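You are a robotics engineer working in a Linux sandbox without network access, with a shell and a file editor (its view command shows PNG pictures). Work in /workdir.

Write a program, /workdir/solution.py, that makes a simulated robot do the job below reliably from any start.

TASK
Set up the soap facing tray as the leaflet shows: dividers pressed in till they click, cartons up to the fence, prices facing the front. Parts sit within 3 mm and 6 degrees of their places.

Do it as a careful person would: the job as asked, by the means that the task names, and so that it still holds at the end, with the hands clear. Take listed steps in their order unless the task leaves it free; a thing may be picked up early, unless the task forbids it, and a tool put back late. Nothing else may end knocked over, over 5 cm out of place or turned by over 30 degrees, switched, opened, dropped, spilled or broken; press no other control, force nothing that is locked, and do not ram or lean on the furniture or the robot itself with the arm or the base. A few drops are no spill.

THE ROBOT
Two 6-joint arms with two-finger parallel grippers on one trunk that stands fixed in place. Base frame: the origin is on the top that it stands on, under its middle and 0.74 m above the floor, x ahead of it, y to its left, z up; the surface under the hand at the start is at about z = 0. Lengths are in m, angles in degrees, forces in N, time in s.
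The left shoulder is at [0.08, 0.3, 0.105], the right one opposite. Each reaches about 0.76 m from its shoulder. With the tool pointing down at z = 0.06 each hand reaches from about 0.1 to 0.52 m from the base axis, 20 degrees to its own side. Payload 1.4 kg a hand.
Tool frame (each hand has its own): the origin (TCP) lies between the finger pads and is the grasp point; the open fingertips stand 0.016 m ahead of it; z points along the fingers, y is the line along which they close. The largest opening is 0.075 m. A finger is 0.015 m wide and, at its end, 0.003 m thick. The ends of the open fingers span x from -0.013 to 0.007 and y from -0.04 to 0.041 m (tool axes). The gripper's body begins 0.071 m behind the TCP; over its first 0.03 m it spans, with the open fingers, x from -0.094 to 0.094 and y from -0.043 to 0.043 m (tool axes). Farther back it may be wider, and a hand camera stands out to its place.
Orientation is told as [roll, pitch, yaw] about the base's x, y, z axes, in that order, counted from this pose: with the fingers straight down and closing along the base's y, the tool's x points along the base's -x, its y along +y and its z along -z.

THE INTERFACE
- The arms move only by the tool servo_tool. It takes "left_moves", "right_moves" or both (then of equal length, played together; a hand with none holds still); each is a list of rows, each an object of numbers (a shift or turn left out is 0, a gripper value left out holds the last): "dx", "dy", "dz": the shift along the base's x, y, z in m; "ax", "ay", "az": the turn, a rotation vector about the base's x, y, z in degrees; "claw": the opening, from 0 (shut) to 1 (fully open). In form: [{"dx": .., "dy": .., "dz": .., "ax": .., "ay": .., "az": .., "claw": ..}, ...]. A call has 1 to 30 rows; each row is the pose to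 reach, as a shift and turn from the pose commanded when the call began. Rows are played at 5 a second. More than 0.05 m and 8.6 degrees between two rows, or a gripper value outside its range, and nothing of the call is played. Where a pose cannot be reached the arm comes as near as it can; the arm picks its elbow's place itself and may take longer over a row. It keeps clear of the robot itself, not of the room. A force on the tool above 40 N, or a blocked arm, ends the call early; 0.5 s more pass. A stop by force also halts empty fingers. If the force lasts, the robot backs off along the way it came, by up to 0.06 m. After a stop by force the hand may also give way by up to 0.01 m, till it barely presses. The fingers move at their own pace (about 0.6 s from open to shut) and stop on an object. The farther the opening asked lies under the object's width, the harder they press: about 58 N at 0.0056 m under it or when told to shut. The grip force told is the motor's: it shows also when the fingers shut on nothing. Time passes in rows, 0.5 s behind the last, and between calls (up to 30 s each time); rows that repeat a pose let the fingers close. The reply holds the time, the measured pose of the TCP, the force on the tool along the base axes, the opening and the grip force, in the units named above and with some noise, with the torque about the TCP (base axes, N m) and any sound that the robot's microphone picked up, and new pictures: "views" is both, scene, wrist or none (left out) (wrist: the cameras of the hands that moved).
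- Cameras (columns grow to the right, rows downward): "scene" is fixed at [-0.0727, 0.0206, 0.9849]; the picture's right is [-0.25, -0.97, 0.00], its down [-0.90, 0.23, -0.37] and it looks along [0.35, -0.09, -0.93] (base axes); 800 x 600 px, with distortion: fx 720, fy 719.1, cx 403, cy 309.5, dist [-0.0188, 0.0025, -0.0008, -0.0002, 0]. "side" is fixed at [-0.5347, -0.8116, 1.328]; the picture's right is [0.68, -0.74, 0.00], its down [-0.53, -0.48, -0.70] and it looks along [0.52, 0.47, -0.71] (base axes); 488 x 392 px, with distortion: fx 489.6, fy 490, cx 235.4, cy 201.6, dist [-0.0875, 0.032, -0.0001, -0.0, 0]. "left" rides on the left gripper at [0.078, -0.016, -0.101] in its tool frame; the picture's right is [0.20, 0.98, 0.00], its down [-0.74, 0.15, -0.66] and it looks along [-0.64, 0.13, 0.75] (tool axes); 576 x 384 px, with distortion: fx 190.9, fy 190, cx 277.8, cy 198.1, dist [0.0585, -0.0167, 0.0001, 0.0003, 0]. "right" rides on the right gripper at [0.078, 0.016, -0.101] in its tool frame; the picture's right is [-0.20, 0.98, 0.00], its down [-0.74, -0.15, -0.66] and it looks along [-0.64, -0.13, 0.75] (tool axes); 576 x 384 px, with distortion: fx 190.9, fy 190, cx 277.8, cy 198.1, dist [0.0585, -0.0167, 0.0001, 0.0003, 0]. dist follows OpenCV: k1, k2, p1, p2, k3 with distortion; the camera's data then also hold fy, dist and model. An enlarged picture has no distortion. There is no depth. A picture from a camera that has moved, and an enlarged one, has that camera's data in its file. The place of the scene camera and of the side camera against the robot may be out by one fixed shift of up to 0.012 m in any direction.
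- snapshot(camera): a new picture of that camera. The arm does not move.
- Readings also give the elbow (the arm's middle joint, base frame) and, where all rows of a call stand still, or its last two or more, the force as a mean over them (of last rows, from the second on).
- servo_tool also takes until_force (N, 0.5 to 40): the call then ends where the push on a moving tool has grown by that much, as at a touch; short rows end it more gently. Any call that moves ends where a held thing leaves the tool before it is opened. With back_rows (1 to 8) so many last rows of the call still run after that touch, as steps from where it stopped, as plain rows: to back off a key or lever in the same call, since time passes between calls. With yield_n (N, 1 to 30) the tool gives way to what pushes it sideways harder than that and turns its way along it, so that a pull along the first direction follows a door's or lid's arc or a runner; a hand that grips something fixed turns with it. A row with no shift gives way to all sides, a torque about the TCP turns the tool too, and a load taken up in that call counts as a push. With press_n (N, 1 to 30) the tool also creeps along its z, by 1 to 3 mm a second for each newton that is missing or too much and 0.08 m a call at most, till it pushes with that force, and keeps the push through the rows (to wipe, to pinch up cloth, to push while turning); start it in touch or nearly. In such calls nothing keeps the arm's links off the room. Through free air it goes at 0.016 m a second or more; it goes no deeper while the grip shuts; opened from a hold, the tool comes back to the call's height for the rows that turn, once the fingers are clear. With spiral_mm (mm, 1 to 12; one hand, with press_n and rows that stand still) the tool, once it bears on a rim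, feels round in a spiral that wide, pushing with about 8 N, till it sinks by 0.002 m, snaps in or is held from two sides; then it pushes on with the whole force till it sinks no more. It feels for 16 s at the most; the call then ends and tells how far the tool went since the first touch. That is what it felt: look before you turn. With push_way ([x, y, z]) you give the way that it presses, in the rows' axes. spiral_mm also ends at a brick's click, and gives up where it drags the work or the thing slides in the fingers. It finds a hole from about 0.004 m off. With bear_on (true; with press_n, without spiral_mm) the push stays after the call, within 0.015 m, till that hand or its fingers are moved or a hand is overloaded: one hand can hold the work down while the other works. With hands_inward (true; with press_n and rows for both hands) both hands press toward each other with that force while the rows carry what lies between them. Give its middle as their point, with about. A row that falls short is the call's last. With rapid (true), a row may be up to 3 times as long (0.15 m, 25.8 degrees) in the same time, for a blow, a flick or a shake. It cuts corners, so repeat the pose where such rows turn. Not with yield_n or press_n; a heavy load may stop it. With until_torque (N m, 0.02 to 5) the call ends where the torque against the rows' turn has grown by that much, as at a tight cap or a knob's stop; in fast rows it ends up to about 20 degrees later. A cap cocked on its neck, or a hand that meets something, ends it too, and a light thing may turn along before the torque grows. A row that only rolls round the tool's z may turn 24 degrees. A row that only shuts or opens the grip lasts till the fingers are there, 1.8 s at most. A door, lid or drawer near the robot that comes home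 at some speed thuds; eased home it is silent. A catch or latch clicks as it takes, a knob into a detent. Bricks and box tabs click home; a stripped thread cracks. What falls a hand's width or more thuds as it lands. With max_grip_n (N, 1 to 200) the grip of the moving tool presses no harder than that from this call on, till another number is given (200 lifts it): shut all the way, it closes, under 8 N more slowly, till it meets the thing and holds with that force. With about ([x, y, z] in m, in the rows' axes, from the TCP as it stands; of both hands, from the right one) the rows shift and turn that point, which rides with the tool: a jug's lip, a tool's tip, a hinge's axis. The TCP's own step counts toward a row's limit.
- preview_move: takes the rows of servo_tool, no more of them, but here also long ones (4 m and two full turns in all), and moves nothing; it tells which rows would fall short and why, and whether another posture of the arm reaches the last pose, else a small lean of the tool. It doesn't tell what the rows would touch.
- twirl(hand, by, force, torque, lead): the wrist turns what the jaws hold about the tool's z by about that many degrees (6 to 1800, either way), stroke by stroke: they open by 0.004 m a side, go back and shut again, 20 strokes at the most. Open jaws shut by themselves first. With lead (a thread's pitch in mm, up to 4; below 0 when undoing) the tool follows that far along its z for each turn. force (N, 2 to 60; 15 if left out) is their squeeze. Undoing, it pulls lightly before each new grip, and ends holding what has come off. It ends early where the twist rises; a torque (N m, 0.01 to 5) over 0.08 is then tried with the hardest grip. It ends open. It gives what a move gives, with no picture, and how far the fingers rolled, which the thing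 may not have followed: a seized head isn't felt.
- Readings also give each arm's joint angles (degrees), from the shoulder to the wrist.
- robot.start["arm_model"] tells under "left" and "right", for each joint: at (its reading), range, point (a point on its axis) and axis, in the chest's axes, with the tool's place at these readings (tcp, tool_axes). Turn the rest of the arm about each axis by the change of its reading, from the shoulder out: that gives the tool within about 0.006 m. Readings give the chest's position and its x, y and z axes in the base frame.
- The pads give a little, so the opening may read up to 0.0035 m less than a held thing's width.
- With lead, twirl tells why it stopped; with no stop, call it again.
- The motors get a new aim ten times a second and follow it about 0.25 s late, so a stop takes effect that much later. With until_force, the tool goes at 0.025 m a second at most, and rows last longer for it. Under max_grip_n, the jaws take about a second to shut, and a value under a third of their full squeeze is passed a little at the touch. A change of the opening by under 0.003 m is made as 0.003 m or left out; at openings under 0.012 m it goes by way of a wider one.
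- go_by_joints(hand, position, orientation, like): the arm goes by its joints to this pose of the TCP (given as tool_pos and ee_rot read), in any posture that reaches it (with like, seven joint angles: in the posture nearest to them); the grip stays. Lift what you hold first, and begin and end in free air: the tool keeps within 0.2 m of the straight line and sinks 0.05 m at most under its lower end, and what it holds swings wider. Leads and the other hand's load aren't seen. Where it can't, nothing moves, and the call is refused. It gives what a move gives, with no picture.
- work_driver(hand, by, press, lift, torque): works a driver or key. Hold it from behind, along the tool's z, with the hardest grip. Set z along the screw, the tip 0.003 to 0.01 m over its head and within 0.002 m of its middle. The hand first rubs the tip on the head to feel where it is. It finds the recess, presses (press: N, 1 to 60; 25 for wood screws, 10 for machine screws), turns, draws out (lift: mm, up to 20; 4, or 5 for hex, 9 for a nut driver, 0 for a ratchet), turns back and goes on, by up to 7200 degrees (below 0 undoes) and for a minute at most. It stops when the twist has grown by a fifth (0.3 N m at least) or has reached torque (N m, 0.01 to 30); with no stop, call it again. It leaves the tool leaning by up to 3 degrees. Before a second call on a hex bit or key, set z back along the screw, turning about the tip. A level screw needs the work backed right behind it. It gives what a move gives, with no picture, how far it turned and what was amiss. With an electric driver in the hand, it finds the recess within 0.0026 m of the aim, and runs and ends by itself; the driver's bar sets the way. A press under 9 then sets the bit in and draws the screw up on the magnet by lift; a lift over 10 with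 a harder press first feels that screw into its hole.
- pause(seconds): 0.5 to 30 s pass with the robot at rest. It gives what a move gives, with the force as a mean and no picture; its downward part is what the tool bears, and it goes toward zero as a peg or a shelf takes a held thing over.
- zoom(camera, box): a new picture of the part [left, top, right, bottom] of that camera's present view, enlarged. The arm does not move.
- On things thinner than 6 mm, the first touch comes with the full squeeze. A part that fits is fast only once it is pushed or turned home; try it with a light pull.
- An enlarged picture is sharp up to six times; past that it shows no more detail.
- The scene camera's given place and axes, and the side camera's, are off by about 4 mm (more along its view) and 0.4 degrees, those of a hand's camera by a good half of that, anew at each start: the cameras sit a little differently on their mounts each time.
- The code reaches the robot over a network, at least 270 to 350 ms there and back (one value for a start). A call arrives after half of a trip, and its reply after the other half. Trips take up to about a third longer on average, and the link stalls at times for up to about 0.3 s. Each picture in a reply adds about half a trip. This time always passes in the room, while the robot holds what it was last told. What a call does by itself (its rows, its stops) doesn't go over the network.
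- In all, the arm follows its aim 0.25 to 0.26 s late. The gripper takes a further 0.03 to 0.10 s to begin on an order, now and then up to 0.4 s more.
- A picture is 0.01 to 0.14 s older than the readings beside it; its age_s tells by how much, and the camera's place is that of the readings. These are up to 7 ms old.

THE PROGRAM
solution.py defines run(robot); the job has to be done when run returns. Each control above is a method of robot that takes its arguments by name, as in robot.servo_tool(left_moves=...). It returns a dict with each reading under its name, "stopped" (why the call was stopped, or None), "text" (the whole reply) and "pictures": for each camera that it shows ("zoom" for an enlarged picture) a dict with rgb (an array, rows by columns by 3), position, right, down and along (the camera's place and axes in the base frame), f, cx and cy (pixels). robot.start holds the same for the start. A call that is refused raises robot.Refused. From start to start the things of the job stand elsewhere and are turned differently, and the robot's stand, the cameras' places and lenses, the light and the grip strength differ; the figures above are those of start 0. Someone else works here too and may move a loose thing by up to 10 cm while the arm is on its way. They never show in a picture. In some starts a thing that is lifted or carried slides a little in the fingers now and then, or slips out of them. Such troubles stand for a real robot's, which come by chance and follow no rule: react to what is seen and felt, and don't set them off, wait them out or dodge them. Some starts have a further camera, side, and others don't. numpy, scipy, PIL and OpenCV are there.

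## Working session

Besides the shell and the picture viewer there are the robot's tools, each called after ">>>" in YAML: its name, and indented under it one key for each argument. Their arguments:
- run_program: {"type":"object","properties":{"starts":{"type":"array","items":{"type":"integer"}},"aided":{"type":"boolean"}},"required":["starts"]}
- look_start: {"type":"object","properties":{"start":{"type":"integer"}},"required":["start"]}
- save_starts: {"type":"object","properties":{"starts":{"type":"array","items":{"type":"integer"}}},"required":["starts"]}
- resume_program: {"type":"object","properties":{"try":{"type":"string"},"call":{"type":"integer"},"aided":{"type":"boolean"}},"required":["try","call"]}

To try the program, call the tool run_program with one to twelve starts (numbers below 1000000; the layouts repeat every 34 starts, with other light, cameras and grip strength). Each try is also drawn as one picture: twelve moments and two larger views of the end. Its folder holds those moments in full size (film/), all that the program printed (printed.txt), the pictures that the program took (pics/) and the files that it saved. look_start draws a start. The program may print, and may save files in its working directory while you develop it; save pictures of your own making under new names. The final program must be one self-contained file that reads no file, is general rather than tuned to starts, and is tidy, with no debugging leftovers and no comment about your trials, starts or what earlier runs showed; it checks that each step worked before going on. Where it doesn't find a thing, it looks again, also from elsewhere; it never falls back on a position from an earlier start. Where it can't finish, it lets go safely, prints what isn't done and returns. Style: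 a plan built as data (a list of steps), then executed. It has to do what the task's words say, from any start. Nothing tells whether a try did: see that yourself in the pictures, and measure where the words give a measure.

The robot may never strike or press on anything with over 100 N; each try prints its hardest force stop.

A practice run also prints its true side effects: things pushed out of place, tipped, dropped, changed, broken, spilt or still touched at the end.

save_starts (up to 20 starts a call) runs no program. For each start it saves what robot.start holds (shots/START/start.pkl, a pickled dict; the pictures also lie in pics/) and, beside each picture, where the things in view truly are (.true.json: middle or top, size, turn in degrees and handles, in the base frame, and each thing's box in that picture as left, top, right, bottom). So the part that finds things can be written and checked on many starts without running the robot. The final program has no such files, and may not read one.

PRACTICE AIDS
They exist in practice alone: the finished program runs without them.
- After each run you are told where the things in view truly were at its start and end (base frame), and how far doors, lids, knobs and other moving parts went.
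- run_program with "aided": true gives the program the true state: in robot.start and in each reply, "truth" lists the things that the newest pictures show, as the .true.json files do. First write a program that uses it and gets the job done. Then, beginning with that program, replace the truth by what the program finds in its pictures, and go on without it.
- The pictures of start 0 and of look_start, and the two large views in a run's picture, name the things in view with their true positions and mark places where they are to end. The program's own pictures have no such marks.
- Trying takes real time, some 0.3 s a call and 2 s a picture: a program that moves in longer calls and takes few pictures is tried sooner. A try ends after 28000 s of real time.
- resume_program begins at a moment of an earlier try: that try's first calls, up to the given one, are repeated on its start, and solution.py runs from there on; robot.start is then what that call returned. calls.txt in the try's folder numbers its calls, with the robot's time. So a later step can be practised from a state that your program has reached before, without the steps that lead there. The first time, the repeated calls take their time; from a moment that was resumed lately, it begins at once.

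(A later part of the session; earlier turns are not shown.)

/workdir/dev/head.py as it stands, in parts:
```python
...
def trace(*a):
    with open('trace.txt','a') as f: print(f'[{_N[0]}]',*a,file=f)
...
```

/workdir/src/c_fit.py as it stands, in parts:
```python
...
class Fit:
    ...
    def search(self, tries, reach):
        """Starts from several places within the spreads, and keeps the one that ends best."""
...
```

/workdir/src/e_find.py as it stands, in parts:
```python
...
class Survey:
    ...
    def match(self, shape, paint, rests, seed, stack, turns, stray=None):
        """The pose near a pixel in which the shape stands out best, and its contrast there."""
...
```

>>> run_program:
  starts: [0,2,8,10]
  aided: true

```text
start 0: the program ran to its end; ended at 225 s after 119 calls; force stops 0; side effects: ft sled1 is still touched; picture: runs/013_start0/film.png
truly, at the start (base frame, m): facing tray base middle [0.383, -0.022, 0.016], turned -91.0 degrees; pull sled middle [0.429, 0.36, 0.027], turned -77.0 degrees; pull sled middle [0.397, 0.243, 0.027], turned -88.0 degrees; pull sled middle [0.356, 0.18, 0.027], turned 91.0 degrees; front fence middle [0.5, -0.031, 0.023], turned -99.0 degrees; pink price ticket middle [0.212, 0.026, 0.005], turned -92.0 degrees; pink soap carton middle [0.244, -0.172, 0.036], turned -153.0 degrees; pink soap carton middle [0.528, -0.235, 0.036], turned -23.0 degrees; green price ticket middle [0.184, -0.068, 0.005], turned 47.0 degrees; green soap carton middle [0.398, -0.339, 0.036], turned -81.0 degrees; green soap carton middle [0.347, -0.214, 0.036], turned 16.0 degrees; yellow price ticket middle [0.173, 0.12, 0.005], turned 104.0 degrees; yellow soap carton middle [0.245, -0.304,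 0.036], turned 74.0 degrees; yellow soap carton middle [0.443, -0.232, 0.036], turned -61.0 degrees; lane divider middle [0.223, 0.325, 0.033], turned -96.0 degrees; lane divider middle [0.219, 0.286, 0.033], turned -96.0 degrees
truly, at the end (base frame, m): facing tray base middle [0.383, -0.022, 0.016], turned -91.0 degrees; pull sled middle [0.429, 0.36, 0.027], turned -77.0 degrees; pull sled middle [0.364, 0.046, 0.133], turned -91.0 degrees; pull sled middle [0.356, 0.18, 0.027], turned 91.0 degrees; front fence middle [0.5, -0.031, 0.023], turned -99.0 degrees; pink price ticket middle [0.212, 0.026, 0.005], turned -92.0 degrees; pink soap carton middle [0.244, -0.172, 0.036], turned -153.0 degrees; pink soap carton middle [0.528, -0.235, 0.036], turned -23.0 degrees; green price ticket middle [0.184, -0.068, 0.005], turned 47.0 degrees; green soap carton middle [0.398, -0.339, 0.036], turned -81.0 degrees; green soap carton middle [0.347, -0.214, 0.036], turned 16.0 degrees; yellow price ticket middle [0.173, 0.12, 0.005], turned 104.0 degrees; yellow soap carton middle [0.245, -0.304, 0.036], turned 74.0 degrees; yellow soap carton middle [0.443, -0.232, 0.036], turned -61.0 degrees; lane divider middle [0.223, 0.326, 0.033], turned -96.0 degrees; lane divider middle [0.219, 0.286, 0.033], turned -96.0 degrees
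('divider', (35, 3.4, 33)) no hand can take the divider to its place
('divider', (35, 3.4, 33)) no hand can take the divider to its place
('divider', (35, 3.4, 33)) no hand can take the divider to its place
('divider', (105, 3.4, 33)) no hand can take the divider to its place
('divider', (105, 3.4, 33)) no hand can take the divider to its place
('divider', (105, 3.4, 33)) no hand can take the divider to its place
('sled', (-70, -21, 37)) the left camera does not show the sled where it should be

start 2: the program ran to its end; ended at 617 s after 385 calls; force stops 0; side effects: ft sled2 is still touched; picture: runs/013_start2/film.png
truly, at the start (base frame, m): facing tray base middle [0.366, 0.085, 0.016], turned -91.0 degrees; pull sled middle [0.551, 0.488, 0.027], turned 94.0 degrees; pull sled middle [0.463, 0.372, 0.027], turned -98.0 degrees; pull sled middle [0.449, 0.283, 0.027], turned -67.0 degrees; front fence middle [0.489, 0.082, 0.023], turned -81.0 degrees; pink price ticket middle [0.341, -0.088, 0.005], turned -94.0 degrees; pink soap carton middle [0.251, -0.079, 0.036], turned -68.0 degrees; pink soap carton middle [0.577, -0.094, 0.036], turned 83.0 degrees; green price ticket middle [0.365, -0.291, 0.005], turned -88.0 degrees; green soap carton middle [0.507, -0.122, 0.036], turned -59.0 degrees; green soap carton middle [0.42, -0.119, 0.036], turned -112.0 degrees; yellow price ticket middle [0.168, 0.185, 0.005], turned 128.0 degrees; yellow soap carton middle [0.215, -0.222, 0.036], turned -65.0 degrees; yellow soap carton middle [0.36, -0.172, 0.036], turned -103.0 degrees; lane divider middle [0.298, 0.399, 0.033], turned -108.0 degrees; lane divider middle [0.286, 0.361, 0.033], turned -108.0 degrees
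truly, at the end (base frame, m): facing tray base middle [0.366, 0.085, 0.016], turned -91.0 degrees; pull sled middle [0.551, 0.488, 0.027], turned 94.0 degrees; pull sled middle [0.463, 0.372, 0.027], turned -98.0 degrees; pull sled middle [0.347, 0.157, 0.046], turned -90.0 degrees; front fence middle [0.489, 0.082, 0.023], turned -81.0 degrees; pink price ticket middle [0.341, -0.088, 0.005], turned -94.0 degrees; pink soap carton middle [0.251, -0.079, 0.036], turned -68.0 degrees; pink soap carton middle [0.577, -0.094, 0.036], turned 83.0 degrees; green price ticket middle [0.365, -0.291, 0.005], turned -88.0 degrees; green soap carton middle [0.507, -0.122, 0.036], turned -59.0 degrees; green soap carton middle [0.42, -0.119, 0.036], turned -112.0 degrees; yellow price ticket middle [0.168, 0.185, 0.005], turned 128.0 degrees; yellow soap carton middle [0.215, -0.222, 0.036], turned -65.0 degrees; yellow soap carton middle [0.36, -0.172, 0.036], turned -103.0 degrees; lane divider middle [0.369, 0.121, 0.034], turned -91.0 degrees; lane divider middle [0.37, 0.191, 0.034], turned -91.0 degrees
('sled', (-70, -21, 37)) the sled does not go between its guides

start 8: the program ran to its end; ended at 580 s after 352 calls; force stops 0; side effects: ft sled2 is still touched; picture: runs/013_start8/film.png
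truly, at the start (base frame, m): facing tray base middle [0.398, 0.082, 0.016], turned -89.0 degrees; pull sled middle [0.533, 0.465, 0.027], turned 98.0 degrees; pull sled middle [0.418, 0.375, 0.027], turned -117.0 degrees; pull sled middle [0.453, 0.285, 0.027], turned -93.0 degrees; front fence middle [0.505, 0.073, 0.023], turned -90.0 degrees; pink price ticket middle [0.263, -0.046, 0.005], turned 8.0 degrees; pink soap carton middle [0.292, -0.112, 0.036], turned -43.0 degrees; pink soap carton middle [0.472, -0.118, 0.036], turned -118.0 degrees; green price ticket middle [0.155, 0.136, 0.005], turned 140.0 degrees; green soap carton middle [0.365, -0.226, 0.036], turned -118.0 degrees; green soap carton middle [0.372, -0.098, 0.036], turned 73.0 degrees; yellow price ticket middle [0.237, -0.159, 0.005], turned -88.0 degrees; yellow soap carton middle [0.294, -0.222, 0.036], turned -122.0 degrees; yellow soap carton middle [0.508, -0.235, 0.036], turned -83.0 degrees; lane divider middle [0.263, 0.422, 0.033], turned -121.0 degrees; lane divider middle [0.242, 0.388, 0.033], turned -121.0 degrees
truly, at the end (base frame, m): facing tray base middle [0.398, 0.082, 0.016], turned -89.0 degrees; pull sled middle [0.533, 0.465, 0.027], turned 98.0 degrees; pull sled middle [0.39, 0.152, 0.057], turned -89.0 degrees; pull sled middle [0.392, 0.151, 0.084], turned -87.0 degrees; front fence middle [0.505, 0.073, 0.023], turned -90.0 degrees; pink price ticket middle [0.263, -0.046, 0.005], turned 8.0 degrees; pink soap carton middle [0.292, -0.112, 0.036], turned -43.0 degrees; pink soap carton middle [0.472, -0.118, 0.036], turned -118.0 degrees; green price ticket middle [0.155, 0.136, 0.005], turned 140.0 degrees; green soap carton middle [0.365, -0.226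, 0.036], turned -118.0 degrees; green soap carton middle [0.372, -0.098, 0.036], turned 73.0 degrees; yellow price ticket middle [0.237, -0.159, 0.005], turned -88.0 degrees; yellow soap carton middle [0.294, -0.222, 0.036], turned -122.0 degrees; yellow soap carton middle [0.508, -0.235, 0.036], turned -83.0 degrees; lane divider middle [0.397, 0.187, 0.034], turned -88.0 degrees; lane divider middle [0.399, 0.117, 0.033], turned -88.0 degrees
('sled', (-70, -21, 37)) the left camera does not show the sled where it should be

start 10: the program ran to its end; ended at 258 s after 148 calls; force stops 0; side effects: ft divider0 is still touched; picture: runs/013_start10/film.png
truly, at the start (base frame, m): facing tray base middle [0.378, -0.028, 0.016], turned -90.0 degrees; pull sled middle [0.504, 0.358, 0.027], turned 174.0 degrees; pull sled middle [0.467, 0.243, 0.027], turned -87.0 degrees; pull sled middle [0.448, 0.164, 0.027], turned -84.0 degrees; front fence middle [0.496, -0.024, 0.023], turned -85.0 degrees; pink price ticket middle [0.237, -0.267, 0.005], turned 90.0 degrees; pink soap carton middle [0.23, -0.176, 0.036], turned 88.0 degrees; pink soap carton middle [0.456, -0.231, 0.036], turned -91.0 degrees; green price ticket middle [0.175, 0.204, 0.005], turned 165.0 degrees; green soap carton middle [0.377, -0.311, 0.036], turned -99.0 degrees; green soap carton middle [0.322, -0.203, 0.036], turned -69.0 degrees; yellow price ticket middle [0.385, 0.233, 0.005], turned -89.0 degrees; yellow soap carton middle [0.293, -0.319, 0.036], turned -66.0 degrees; yellow soap carton middle [0.481, -0.327, 0.036], turned -116.0 degrees; lane divider middle [0.289, 0.32, 0.033], turned -92.0 degrees; lane divider middle [0.288, 0.28, 0.033], turned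 -92.0 degrees
truly, at the end (base frame, m): facing tray base middle [0.378, -0.028, 0.016], turned -90.0 degrees; pull sled middle [0.504, 0.358, 0.027], turned 174.0 degrees; pull sled middle [0.467, 0.243, 0.027], turned -87.0 degrees; pull sled middle [0.448, 0.164, 0.027], turned -84.0 degrees; front fence middle [0.496, -0.024, 0.023], turned -85.0 degrees; pink price ticket middle [0.237, -0.267, 0.005], turned 90.0 degrees; pink soap carton middle [0.23, -0.176, 0.036], turned 88.0 degrees; pink soap carton middle [0.456, -0.231, 0.036], turned -91.0 degrees; green price ticket middle [0.175, 0.204, 0.005], turned 165.0 degrees; green soap carton middle [0.377, -0.311, 0.036], turned -99.0 degrees; green soap carton middle [0.322, -0.203, 0.036], turned -69.0 degrees; yellow price ticket middle [0.385, 0.233, 0.005], turned -89.0 degrees; yellow soap carton middle [0.293, -0.319, 0.036], turned -66.0 degrees; yellow soap carton middle [0.481, -0.327, 0.036], turned -116.0 degrees; lane divider middle [0.38, -0.135, 0.135], turned -91.0 degrees; lane divider middle [0.381, 0.078, 0.034], turned -90.0 degrees
('divider', (105, 3.4, 33)) the left camera does not show the divider where it should be
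```

```bash
cd /workdir/runs; for s in 0 10; do echo "#### $s"; sed -n '/=====/,$p' 013_start$s/trace.txt | grep -v '   trim' | cut -c1-230; done | head -120
```

```text
#### 0
[36] ===== ('divider', (-105, 3.4, 33)) 134
[36] route [('left', [[-1.0, -0.0, -0.0], [0.0, 0.17, -0.98], [0.0, -0.0, 0.01]])] [0.205 0.209 0.033]
[38] look l OK div:0.92/109 div:0.91/112 rac:0.82/801 tic:0.73/306 div:1.00/52 div:0.88/111 hand [-1.4 -1.8  3.  -0.6  0.2  0.2] part [-0.3 -0.  -0.1 -0.3  0.4 -0.1] 
[40] look l OK div:0.89/107 div:0.88/116 rac:0.71/753 tic:0.74/240 div:1.00/41 div:0.88/107 hand [-0.1 -0.2  0.4 -0.1 -0.1  0. ] part [ 0.2 -0.  -0.  -0.   0.   0.2] 
[43] at grasp [-1.   0.4 -0.9 -0.   2.3 -3.1]
[44] closed 0.0031 0.004
[46] look l OK div:0.85/109 div:0.91/111 rac:0.77/687 tic:0.74/199 div:1.00/53 div:0.64/79 hand [ 0.1  0.1 -0.2  0.  -0.1 -0. ] grip [-1.4  0.2  0.9  0.4 -0.4 -0.2] 
[49] look l OK tra:0.90/1471 sle:0.93/206 sle:0.85/183 fen:0.95/181 sta:0.99/208 div:0.68/68 hand [ 1.5  1.3  0.2 -0.3  0.   0.4] grip [ 0.2  0.1  1.   0.6 -1.2 -0. ] 
[52] look l OK tra:0.86/1756 fen:0.81/156 sle:0.88/40 sta:0.98/232 div:0.69/68 hand [-0.2  1.   0.1  0.  -0.1  0.1] grip [ 0.  -0.2  0.1 -0.   0.3  0.5] 
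[53] look l OK tra:0.87/1765 fen:0.84/156 sle:0.87/38 sta:0.98/232 div:0.66/71 hand [ 0.2  0.1  0.2 -0.  -0.1  0.1] grip [ 0.1 -0.1  0.   0.2  0.1  0.1] 
[58] dropped 0 0.38 [ 0.4 -0.9  5.9 19.9 29.2 -1.7] [-0.2 -0.6  2. ]
[60] down [ 0.5  0.2 -0.4  4.7  9.8 -1.7] [-6.5  4.3  1.3]
[61] press 14 [-1.2  1.2 15.1] [383.5  85.6  48.9] False
[62] press 19 [-4.8  2.3 17.8] [383.7  86.   48.5] False
[63] press 24 [-0.7 -0.9 24. ] [382.4  87.2  46.9] False
[64] press 28 [-3.4  1.4 25. ] [381.7  87.5  43.2] False
[65] press 32 [-3.2  1.3 27.9] [381.5  87.7  42.4] False
[65] NO CLICK
[70] look l OK tra:0.82/1144 sle:0.79/96 sta:0.99/228 div:0.83/122 hand [-0.1 -0.6 -0.6  0.   0.  -0.1] part [-1.1  0.4 -0.  -1.7 -1.2  0.1] 
[70] RESULT divider [ -0.5  -0.1  -0.1 -19.4 -12.   -2.7]
[70] ===== ('divider', (-35, 3.4, 33)) 219
[70] route [('left', [[-1.0, -0.0, -0.0], [0.0, 0.17, -0.98], [0.0, 0.02, 0.01]])] [0.21  0.249 0.033]
[73] look l OK div:0.85/118 div:0.84/120 rac:0.71/882 sle:0.71/107 div:0.87/118 hand [ 0.4 -0.8  1.7 -0.1  0.3 -0.1] part [-0.1  0.5 -0.1 -0.1  0.3  0.1] 
[75] look l OK div:0.88/116 rac:0.72/898 div:0.83/116 sle:0.73/81 div:0.87/112 hand [ 0.3  0.   0.  -0.   0.1  0.2] part [ 0.  -0.4 -0.1 -0.3  0.2  0. ] 
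[77] at grasp [ 0.9 -0.5  1.3  1.2 -3.   6.5]
[78] closed 0.0031 0.004
[80] look l OK div:0.90/107 rac:0.81/826 div:0.83/109 sle:0.72/90 sle:0.00/1 div:0.67/109 hand [0.1 0.1 0.4 0.  0.1 0.1] grip [-0.8  0.1  0.3  0.5  0.1 -0.2] 
[83] look l OK tra:0.85/1037 div:0.97/134 fen:0.90/170 sta:0.97/161 sle:0.88/34 div:0.79/110 hand [ 0.9  1.2  0.1  0.  -0.   0.2] grip [ 0.3 -0.1 -0.1  0.6 -0.5  0.2] 
[86] look l OK tra:0.79/1462 div:0.93/128 fen:0.74/129 sta:0.99/164 sle:0.82/93 div:0.67/121 hand [ 0.6 -0.6 -0.6 -0.1 -0.   0.1] grip [ 0.7 -0.1 -0.1  0.2 -0.2  0. ] 
[87] look l OK tra:0.79/1460 div:0.96/124 fen:0.73/132 sta:0.98/162 sle:0.84/96 div:0.69/123 hand [ 0.2 -0.3  0.5 -0.  -0.1  0.1] grip [ 0.1 -0.1  0.   0.2 -0.8  0.1] 
[91] dropped 0 0.45 [ 0.6 -0.4  7.3  3.5  2.9 -1.1] [-1.6  1.4  1.3]
[93] down [ 0.5 -0.3 -0.2  5.1  8.1 -1. ] [-3.3  2.7  1.7]
[94] press 14 [-0.6  0.1 16.2] [406.   15.   44.9] False
[95] press 19 [-4.9  1.5 18.2] [405.8  15.2  44.3] False
[96] press 24 [-0.9  0.4 23.7] [404.6  16.1  42.6] False
[97] press 28 [-0.4 -1.1 27.2] [404.3  16.2  41.4] False
[98] press 32 [ 1.  -0.5 30.8] [403.6  16.9  37.5] False
[98] NO CLICK
[103] look l OK div:0.93/140 tra:0.82/1523 sta:0.98/225 div:0.79/149 hand [-0.6  0.  -0.  -0.1  0.1  0. ] part [-2.   0.6 -0.8 -1.6 -1.6  0.2] 
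[103] RESULT divider [ -1.1   0.1  -0.4 -23.  -21.3   0.1]
[103] ===== ('divider', (35, 3.4, 33)) 312
[103] TROUBLE no hand can take the divider to its place
[106] TROUBLE no hand can take the divider to its place
[106] TROUBLE no hand can take the divider to its place
[106] ===== ('divider', (105, 3.4, 33)) 324
[106] TROUBLE no hand can take the divider to its place
[106] TROUBLE no hand can take the divider to its place
[106] TROUBLE no hand can take the divider to its place
[106] ===== ('sled', (-70, -21, 37)) 324
[106] route [('left', [[-1.0, -0.0, -0.0], [0.0, 0.34, -0.94], [0.0, 0.05, 0.02]])] [0.393 0.247 0.027]
[108] look l OK sle:0.79/279 sle:0.93/193 hand [-1.7 -0.2  4.1 -0.2 -0.2  0.1] part [ 1.  -0.9 -0.4 -0.3 -0.3 -0.1]  true [-265.3    7.9   27. ] tilt 0 est-true [-0.4  1.4 -0.4]
[110] look l OK sle:0.80/259 sle:0.92/202 hand [-1.3 -1.1  0.2  0.1  0.2 -0.1] part [ 0.2  0.3 -0.   0.3  0.7 -0. ]  true [-265.3    7.9   27. ] tilt 0 est-true [-0.7  1.6 -0.4]
[112] at grasp [-0.2  0.2  0.4  3.5  5.   3.6]
[113] closed 0.0409 0.042
[115] look l OK sle:0.84/273 sle:0.88/165 hand [-0.6  0.1 -1.1  0.1  0.4 -0.1] grip [-1.7  0.1  0.1 -0.4  0.4 -0.2]  true [-265.3    9.9   53. ] tilt 0 est-true [-0.5  2.3 -0.3]
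[118] look l FAILED div:0.98/68 div:1.00/88 fen:0.94/110 sta:0.98/213 sle:0.77/59 sle:0.85/147 hand [ 1.3  0.5  0.8 -0.3 -0.1  0.2] grip [ 0.4  0.4 -0.2  0.9  0.5 -0.1]  true [-67.5 -20.6 133. ] tilt 1 est-true [-1.   1.9  0.6]
[119] look l FAILED div:0.96/68 div:1.00/87 fen:0.95/109 sta:0.98/212 sle:0.73/64 sle:0.86/147 hand [ 1.5  0.5  0.4 -0.2 -0.1  0.2] grip [-0.3  0.4  0.7  1.   1.2 -0.1]  true [-67.5 -20.6 133. ] tilt 1 est-true [-1.1  2.9  0.3]
[119] TROUBLE the left camera does not show the sled where it should be
#### 10
[34] ===== ('divider', (-105, 3.4, 33)) 134
[34] route [('left', [[-1.0, -0.0, -0.0], [0.0, 0.17, -0.98], [0.0, -0.0, 0.01]])] [0.297 0.288 0.033]
[36] look l OK div:0.85/121 div:0.66/119 div:0.94/113 rac:0.60/776 tic:0.74/191 div:0.75/113 hand [ 4.8 -2.   0.2 -0.2 -0.7  0.1] part [-0.6  0.5  0.   0.6 -0.4 -0.3]  true [-307.7  -90.9   33. ] tilt 0 est-true [ 0.6 -1.4  0. ]
[38] look l OK div:0.79/115 div:0.82/121 rac:0.68/768 div:0.87/115 tic:0.77/129 div:0.70/107 hand [-0.1 -0.6 -0.1 -0.1  0.  -0. ] part [-0.2  0.2  0.  -0.1 -0.2  0.1]  true [-307.7  -90.9   33. ] tilt 0 est-true [ 0.4 -1.6  0. ]
[42] at grasp [ 1.3  0.3 -0.8 -3.2 -1.1  3.2]
[43] closed 0.0031 0.004
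[45] look l OK div:0.92/106 div:0.80/113 rac:0.74/658 div:0.94/101 tic:0.74/166 div:0.62/102 hand [ 0.1 -0.3 -0.2  0.1  0.1 -0. ] grip [ 1.1  0.   0.   1.9 -2.2 -0.1]  true [-307.7  -89.9   65. ] tilt 1 est-true [ 1.4 -1.8 -0.7]
[48] look l OK tra:0.85/1468 sle:0.84/127 div:0.69/34 fen:0.98/162 tic:0.75/183 div:0.44/77 hand [ 0.4 -0.3  0.9  0.   0.2  0.2] grip [-0.7  0.2  0.1 -1.  -1.   0.3]  true [-106.     3.7  131. ] tilt 2 est-true [ 0.4  1.1 -0.8]
[51] look l OK tra:0.81/1740 sle:0.90/116 fen:0.92/112 sta:0.95/223 sle:0.81/93 div:0.49/66 hand [-0.5 -1.4 -0.6  0.2  0.  -0.3] grip [ 0.4 -0.   0.2 -0.8  0.6  0. ]  true [-105.     1.7   55. ] tilt 4 est-true [ 0.1  0.3 -1.2]
[52] look l OK tra:0.82/1743 sle:0.90/116 fen:0.95/111 sta:0.98/224 sle:0.82/91 div:0.55/61 hand [-0.1 -0.2 -0.1  0.1 -0.  -0.1] grip [-0.   0.  -0.1 -0.   0.4 -0.1]  true [-105.     1.7   55. ] tilt 4 est-true [ 0.   0.2 -1.3]
[57] dropped 0 0.3 [ 0.3 -0.7  6.8 40.1 40.  -0.5] [-3.1  2.2 -0.9]
[59] down [-0.1 -0.2 -0.1  4.6  6.5 -1.1] [-1.4  1.9  1.5]
[60] press 14 [-1.5  0.4 14.2] [389.8  85.7  46.4] False
[61] press 19 [-4.3  2.1 18.5] [389.7  86.3  45.8] False
[62] press 24 [-3.3  1.4 23.7] [388.7  86.2  44.3] False
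[63] press 28 [-2.5  1.1 26.2] [387.3  87.   40.4] False
[64] press 32 [-2.5  0.7 27.4] [386.9  87.4  38.4] False
[64] NO CLICK
[69] look l OK sle:0.91/160 tra:0.81/1122 fen:0.96/102 sta:0.97/241 tic:0.77/117 div:0.70/105 hand [ 0.3  0.3 -0.  -0.   0.   0.1] part [ 0.9  0.6  0.1 -0.8 -0.4  0.1]  true [-106.     2.7   34. ] tilt 0 est-true [ 0.6  1.1 -1.5]
[69] RESULT divider [ 0.3  0.4 -0.5  0.4  2.7 -3.1]
[69] ===== ('divider', (-35, 3.4, 33)) 223
[69] route [('left', [[-1.0, -0.0, -0.0], [0.0, 0.17, -0.98], [0.0, -0.0, 0.01]])] [0.295 0.248 0.033]
[72] look l OK div:0.85/119 div:0.61/115 rac:0.68/922 tic:0.71/164 div:0.66/110 hand [ 0.2 -0.7 -0.4  0.4 -0.6 -0.3] part [ 0.3  0.6  0.1  1.  -0.  -0.1] 
[74] look l OK div:0.85/120 rac:0.61/941 div:0.69/115 tic:0.69/100 div:0.67/107 hand [-0.1 -0.1  0.1 -0.   0.1  0. ] part [-0.6 -0.5 -0.  -0.   0.1 -0.1] 
[76] at grasp [ 0.   0.1  0.6 -0.9 -4.1  0.9]
[77] closed 0.0031 0.004
[79] look l OK div:0.89/106 rac:0.62/802 div:0.68/111 tic:0.75/75 sle:0.84/78 div:0.73/103 hand [-0.1 -0.2 -0.  -0.1 -0.   0.1] grip [ 2.5 -0.2  0.5  1.9 -0.5 -0.3] 
[82] look l OK tra:0.83/1418 div:0.53/100 fen:0.84/146 sta:0.98/136 sle:0.84/132 div:0.53/81 hand [-0.9 -0.1 -0.6 -0.1  0.2  0.1] grip [-1.5  0.3 -0.1 -0.9 -1.8  0.3] 
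[85] look l OK tra:0.83/1719 div:0.63/103 fen:0.80/80 sta:0.99/107 sle:0.94/133 div:0.46/76 hand [-0.2 -0.3 -0.3  0.2 -0.1 -0.2] grip [ 0.2 -0.1  0.2 -0.4  1.8  0.1] 
[87] look l OK tra:0.83/1703 div:0.62/102 fen:0.69/76 sta:1.00/105 sle:0.94/133 div:0.46/71 hand [-0.4 -0.2 -0.4 -0.   0.1  0.1] grip [-0.   0.   0.1 -0.3 -0.3  0.2] 
[90] dropped 0 0.25 [ 0.1 -1.3  4.8 34.4 40.5 -1.9] [ 1.2 -1.1  0.6]
[92] down [-0.9  0.1 -0.5  7.9 13.3 -0.6] [-4.4  4.3  1.8]
[93] press 14 [ 0.1 -0.3 13.7] [391.   16.4  44.9] False
[94] HEARD  snap
[94] press 19 [-3.4  1.7 19. ] [390.6  16.4  43.1] True
[99] look l OK div:0.59/140 tra:0.80/1728 fen:0.85/92 sta:0.98/191 div:0.70/104 hand [ 0.2  0.3  0.6 -0.  -0.1  0. ] part [ 0.6  0.6  0.7 -1.4 -0.9  0.2] 
[99] RESULT divider [ -1.   -0.1  -0.3 -10.4  -2.8   1.4]
[99] ===== ('divider', (35, 3.4, 33)) 308
[99] route [('left', [[-1.0, -0.0, -0.0], [0.0, 0.34, -0.94], [0.0, -0.0, 0.01]])] [0.294 0.208 0.033]
[102] look l OK rac:0.74/858 div:0.67/55 tic:0.75/189 div:0.74/90 sle:0.88/60 div:0.63/111 hand [ 0.4 -0.8 -1.  -0.1 -0.  -0.2] part [-1.1  0.2 -0.1 -0.2  0.2  0.1] 
[104] look l OK rac:0.71/930 div:0.68/49 tic:0.68/121 div:0.70/66 tra:0.78/266 div:0.65/103 hand [ 0.8  0.7  0.3 -0.  -0.   0.3] part [ 0.4 -0.7  0.   0.1 -0.2  0.1] 
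[108] at grasp [-0.2 -0.2 -0.9  5.4  4.5  0.4]
[109] closed 0.0031 0.004
[111] look l OK rac:0.72/822 div:0.69/44 tic:0.56/106 div:0.71/81 sle:0.86/56 div:0.66/86 hand [-0.4  0.1 -0.5  0.1  0.2 -0.1] grip [ 1.3 -0.1  0.6  0.9  0.6 -0.7] 
[114] look l OK tra:0.82/1135 div:0.53/117 fen:0.88/143 div:0.55/100 sta:0.96/141 div:0.55/63 hand [-1.4 -0.8 -0.9 -0.1  0.1 -0.1] grip [-2.   0.2  0.3 -0.1 -2.4  0.5] 
[117] look l OK tra:0.86/1459 div:0.73/107 fen:0.82/79 sta:1.00/72 div:0.49/78 div:0.45/69 hand [-1.8 -1.  -0.8  0.1  0.1 -0.4] grip [-0.2  0.   0.1 -0.1 -0.7  0.1] 
[118] look l OK tra:0.85/1469 div:0.67/108 fen:0.86/79 sta:0.98/71 div:0.43/80 div:0.45/69 hand [-0.2  0.1  0.   0.1 -0.  -0.1] grip [-0.  -0.  -0.  -0.   0.6 -0. ] 
[123] dropped 0 0.37 [-0.4 -0.4  7.7 15.4 -1.8  2.8] [-1.6  2.   0.4]
[125] down [-0.8 -0.2  0.1  2.1  0.6  0.5] [-2.5  2.6  2. ]
[126] press 14 [-1.9 -1.3 15.8] [386.3 -54.5  45.9] False
[127] press 19 [-3.4  2.2 19.8] [385.8 -54.6  44.4] False
[128] HEARD  snap
[128] press 24 [-2.  -0.8 24.8] [384.4 -53.6  41. ] True
[133] look l OK div:0.62/130 tra:0.81/1607 fen:0.82/94 div:0.37/53 sta:0.97/158 div:0.71/100 hand [ 0.  -0.3  0.8 -0.1 -0.1  0.1] part [ 0.4  0.2  0.1 -0.7 -0.   0.1] 
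[133] RESULT divider [ -0.3   0.2  -0.8  -4.3 -14.6   3.7]
[133] ===== ('divider', (105, 3.4, 33)) 399
[133] route [('left', [[-1.0, -0.0, -0.0], [0.0, 0.64, -0.77], [0.0, 0.02, 0.01]])] [0.298 0.328 0.033]
[136] look l OK rac:0.67/355 tic:0.74/257 sle:0.78/120 sle:0.61/132 sle:0.88/27 div:0.69/88 hand [-0.4 -0.6  0.1 -0.4  0.1  0.1] part [-0.9  0.3 -0.  -0.  -0.   0.2]  true [-347.7  -90.1   33. ] tilt 0 est-true [ 0.9 -1.3 -0. ]
[138] look l OK rac:0.62/493 tic:0.73/263 sle:0.79/93 sle:0.61/98 sle:0.86/84 div:0.55/91 hand [-0.2 -0.   0.1 -0.1  0.   0.1] part [-1.  -0.  -0.   0.1 -0.5 -0.2]  true [-347.7  -90.1   33. ] tilt 0 est-true [ 0.9 -2.3 -0.1]
[141] at grasp [ 0.8 -0.2  0.7  3.3 -7.4  3. ]
```

```bash
cd /workdir/runs; python - <<'E'
import re,glob
for d in ['012_start0']+sorted(glob.glob('013*')):
    T={int(l.split()[0]):l for l in open(d+'/texts.txt')}
    out=[]
    for l in open(d+'/trace.txt'):
        m=re.match(r'\[(\d+)\] press (\d+)',l)
        if m:
            t=T[int(m[1])]; side='left' if 'left_moves' in t else 'right'
            q=re.search(side+r'_torque: \[(.*?)\]',t)[1].replace(' ',''); f=re.search(side+r'_contact_force: \[(.*?)\]',t)[1].split(', ')[2]
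            if m[2]=='14': out.append('\n  ')
            out.append(f"{f}({q.rsplit(',',1)[0]}){'SNAP' if 'snap' in t else ''} ")
    print(d,''.join(out))
E
for s in 2 8; do echo "#### $s"; grep -E '=====|RESULT|TROUBLE|dropped|pushed' 013_start$s/trace.txt | cut -c1-130; done
```

```text
012_start0 
  14.2(-0.03,-0.13) 22.6(-0.26,-0.8)SNAP 29.1(-0.39,-0.73) 
  21.3(0.09,-0.46) 26.3(-0.01,-0.68) 
013_start0 
  15.1(-0.09,-0.51) 17.8(-0.12,-0.7) 24.0(-0.14,-0.81) 25.0(-0.14,-0.89) 27.9(-0.2,-0.92) 
  16.2(-0.03,-0.36) 18.2(-0.09,-0.46) 23.7(-0.12,-0.56) 27.2(-0.17,-0.63) 30.8(-0.21,-0.77) 
013_start10 
  14.2(-0.01,-0.48) 18.5(0.0,-0.68) 23.7(0.02,-0.83) 26.2(0.01,-0.78) 27.4(0.03,-0.72) 
  13.7(0.1,-0.05) 19.0(-0.23,-0.85)SNAP 
  15.8(0.03,-0.46) 19.8(0.18,-0.18) 24.8(-0.1,-0.7)SNAP 
013_start2 
  15.2(0.11,0.61) 17.0(0.01,-0.69) 22.7(-0.01,-0.61) 26.0(0.0,-0.59) 28.5(0.05,-0.33) 
  14.5(0.0,-0.35) 19.7(0.04,-0.59) 22.8(0.08,-0.72) 25.7(0.09,-0.73) 26.9(0.06,-0.68) 
  13.0(-0.05,-0.57) 18.5(0.03,-0.6) 20.6(0.04,-0.78) 24.4(-0.04,-0.85) 27.7(0.01,-0.7) 
  17.7(0.13,-0.04) 19.3(-0.21,-0.67)SNAP 
  15.1(0.21,0.01) 18.6(0.01,-0.11)SNAP 
013_start8 
  14.2(-0.1,-0.56) 18.5(-0.09,-0.69) 24.2(-0.08,-0.74) 26.9(-0.09,-0.69) 28.2(-0.11,-0.75) 
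  13.5(-0.27,-0.6)SNAP 
  13.8(-0.03,-0.52) 19.9(0.01,-0.53) 23.4(0.03,-0.56) 26.4(-0.07,-0.7) 29.0(-0.03,-0.65) 
  14.7(0.14,0.46) 18.6(0.05,0.39) 24.9(0.06,0.53) 27.2(-0.19,0.35)SNAP 
#### 2
[33] ===== ('divider', (-105, 3.4, 33)) 126
[55] dropped 0 0.21 [-1.7  1.2  5.4  9.5 53.2 -1.2] [-3.7  1.8 -0.3]
[67] RESULT divider [ -0.4  -0.1   3.7 -20.4  87.   -0.3]
[90] dropped 0 0.24 [ 0.5 -1.   8.8  7.3 22.6 -0.5] [-4.4  1.4  0.5]
[103] RESULT divider [ -1.6  -0.4   0.8 -31.  -23.   -5.6]
[103] ===== ('divider', (-35, 3.4, 33)) 309
[132] dropped 0 0.48 [-1.5 -1.   8.7 -5.8  7.3 -2.4] [-3.3  2.2  0.7]
[144] RESULT divider [ -1.4  -0.1   0.7 -19.7   6.1   3.4]
[144] ===== ('divider', (35, 3.4, 33)) 423
[164] dropped 0 0.38 [-0.2 -1.1  8.7  7.4 25.9 -1.6] [-0.6  1.2  1.5]
[173] RESULT divider [ -1.   -0.3  -0.7 -21.3  -8.8  -0.3]
[173] ===== ('divider', (105, 3.4, 33)) 502
[195] dropped 0 0.32 [ 0.3 -1.5 15.1 70.1 32.6 -0.2] [ 2.3 -2.1  5. ]
[198] pushed [ 0.6 -1.4 15.9 70.5 27.4 -2. ] [ 5.5 -5.4  2.2]
[206] dropped 1 0.36 [ 1.9 -2.6 14.8 67.4 24.   4. ] [-2.1  2.8  2. ]
[209] pushed [ 2.8 -3.1 17.  69.7 17.1  2.5] [-1.9  2.8 -0.8]
[214] dropped 2 0.39 [ 2.6 -3.7 14.6 77.3 11.5  2.5] [-2.6  2.4  2.4]
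[217] pushed [ 2.5 -4.3 16.6 77.6  8.   0.7] [-2.7  3.  -4.1]
[223] dropped 3 0.47 [ 1.  -1.6 15.1 97.  28.3  2.2] [-3.4  5.1  1.8]
[226] pushed [ 1.5 -1.9 16.1 94.3 19.4  1.7] [  9.2 -10.2   2.8]
[240] dropped 4 0.89 [ 0.7 -3.2 12.4 92.1 30.6 -1.8] [-0.9 -0.1  1.8]
[243] pushed [  0.3  -2.2   6.7 105.1  38.1 -13.7] [ 0.9 -1.7 -1.1]
[252] RESULT divider [ -1.8  -0.5   0.3 -17.    6.4   4.3]
[252] ===== ('sled', (-70, -21, 37)) 719
[276] dropped 0 0.28 [-0.2  0.1  3.6 22.2 26.  -0. ] [-4.1  1.   1.2]
[279] pushed [-0.4 -0.2  4.1 22.3 24.3 -3.2] [-2.1  1.6 -1. ]
[289] dropped 1 0.25 [ 0.1 -1.   2.6 22.7 21.4  0.2] [-1.4  1.   2.9]
[292] pushed [ 0.3 -0.7  3.1 24.2 24.9  1.3] [ 1.  -0.7 -1. ]
[300] dropped 2 0.19 [ 0.6 -0.7  2.2 16.7 20.5  1.8] [-4.8  1.6  1.2]
[303] pushed [ 0.7 -0.7  2.8 16.7 20.5  1.8] [-1.5  0.2 -1.5]
[310] dropped 3 0.24 [-0.8  0.3  2.5 23.1 26.   1.9] [-3.5  0.3  1.1]
[313] pushed [-1.7 -0.9  3.4 23.  27.6 -1.9] [ 3.  -0.5 -0.5]
[320] dropped 4 0.28 [-0.2 -0.1  2.4 16.1 31.   0.7] [-3.1  1.9  0.1]
[323] pushed [-0.2 -0.4  2.9 16.1 30.9  0.7] [ 0.1 -1.1  0.7]
[336] dropped 5 1.01 [ 0.5  0.3  2.2 23.  19.  -0.9] [-3.7  1.6  2.3]
[339] pushed [ 0.1 -0.2  3.7 24.7 20.8 -3. ] [-4.3  1.6 -3.5]
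[345] dropped 6 0.25 [ 0.3 -1.4  2.3 20.1 25.3  0.1] [-0.7  1.   2.4]
[348] pushed [ 0.7 -0.8  3.1 20.2 23.6  2.2] [ 7.9 -2.5  2.4]
[356] dropped 7 0.29 [ 0.5  0.8  2.1 30.8 21.   1. ] [-3.4  1.2  1.2]
[359] pushed [ 0.2  0.3  2.7 30.8 20.9 -0.7] [ 0.7  1.1 -1.7]
[364] dropped 8 0.22 [ 0.4  0.4  2.2 29.7 20.5  0.8] [-0.7  0.3  1.8]
[367] pushed [ 0.4  0.3  2.3 31.3 22.3  0.4] [ 2.  -1.3 -0.3]
[381] dropped 9 0.51 [-0.8 -0.1  2.5 16.2 27.1 -2.3] [-1.5  0.7  1.1]
[384] pushed [-0.6  0.2  3.  16.2 27.   1.2] [-0.1 -0.8  0. ]
[385] TROUBLE the sled does not go between its guides
#### 8
[32] ===== ('divider', (-105, 3.4, 33)) 120
[61] dropped 0 0.44 [-1.2 -1.3  7.8 17.2 -4.7 -3.3] [-1.2  1.7  0.6]
[73] RESULT divider [ -0.7   0.1   0.5 -11.7   1.5  -2.2]
[73] ===== ('divider', (-35, 3.4, 33)) 226
[98] dropped 0 0.33 [ 0.2 -1.4 10.5  4.6 29.4 -2.3] [-4.2  2.8 -0.1]
[101] pushed [-1.3 -1.7  0.6  9.5 48.4 -1.2] [ 5.  -2.6  0.8]
[109] RESULT divider [ -1.2  -0.2  -0.6 -20.4  -5.1   2.4]
[109] ===== ('divider', (35, 3.4, 33)) 329
[131] dropped 0 0.29 [  1.2  -0.3   8.4 -12.1  35.3   0.9] [-0.4  1.2  2.1]
[143] RESULT divider [ -0.5   0.1   0.1 -19.6  -9.4  -4.1]
[143] ===== ('divider', (105, 3.4, 33)) 432
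[176] dropped 0 0.44 [  0.   -0.1  10.8  13.8 -17.9   5.8] [-2.   1.2  0.8]
[179] pushed [ -0.9  -1.4  10.6  12.4 -19.7   5.1] [ 3.1 -2.5  0.3]
[185] dropped 1 0.29 [ -1.6   0.8  11.   14.4 -10.6   2.3] [-3.1  3.1  1.1]
[188] pushed [ -1.8   0.3  11.9  14.4 -10.6   0.5] [ 4.1 -5.5  3.1]
[192] dropped 2 0.35 [ -0.9  -0.7   8.6  17.6 -14.9  -1.3] [-2.4  3.9 -0.1]
[203] RESULT divider [ -0.8  -0.4  -0.2 -21.4 -27.2  -4.1]
[203] ===== ('sled', (-70, -21, 37)) 597
[234] dropped 0 0.52 [ 1.4 -1.5  5.7 47.7 39.4 -2.6] [-2.8  1.5  3. ]
[237] pushed [ 1.2 -1.1  5.7 51.1 46.3 -0.1] [-0.1  1.  -0.4]
[250] dropped 1 1.26 [ 2.2 -1.6  5.4 56.4 57.5 -3.1] [-4.6  2.9  0.9]
[253] pushed [ 1.9 -2.1  5.6 56.5 57.4 -4.8] [-3.7  1.8 -1.9]
[264] dropped 2 0.61 [ 2.1 -2.   4.5 61.6 49.5 -5.6] [-4.9  2.7  1.4]
[267] pushed [ 2.8 -1.2  4.8 61.5 51.4 -0.4] [-1.2  0.1  0.7]
[282] dropped 3 0.26 [-0.7 -1.3  5.  42.8 -0.7 -0.2] [-4.1  1.9  2. ]
[285] pushed [-0.2 -1.4  4.8 42.8  2.8 -0.2] [ 0.2 -0.5  0.4]
[290] dropped 4 0.23 [ 0.7 -2.4  5.  37.4  6.8 -2.5] [-4.2  1.7  2.6]
[293] pushed [ 0.8 -3.3  4.7 40.9 11.9 -3.3] [-4.   2.  -2.4]
[302] dropped 5 0.35 [ 2.5 -0.8  3.8 27.7 28.1  2.8] [-3.5  0.5  2.8]
[305] pushed [ 2.3 -1.3  3.7 26.  33.3  4.1] [ 2.3 -0.4 -0.2]
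[319] dropped 6 0.58 [ 0.6 -1.6  2.7 24.  47.2 -1.6] [-1.6  0.5  3.4]
[322] pushed [ 0.5 -1.   2.6 25.6 52.4 -1.1] [-4.2  2.  -2.2]
[330] dropped 7 0.44 [ 0.6 -0.4  1.1 29.7 48.4 -0.2] [-5.6  1.8  1. ]
[334] RESULT sled [ -0.3  -0.2   3.3  -3.5  68.3 -10.3]
[352] TROUBLE the left camera does not show the sled where it should be
```

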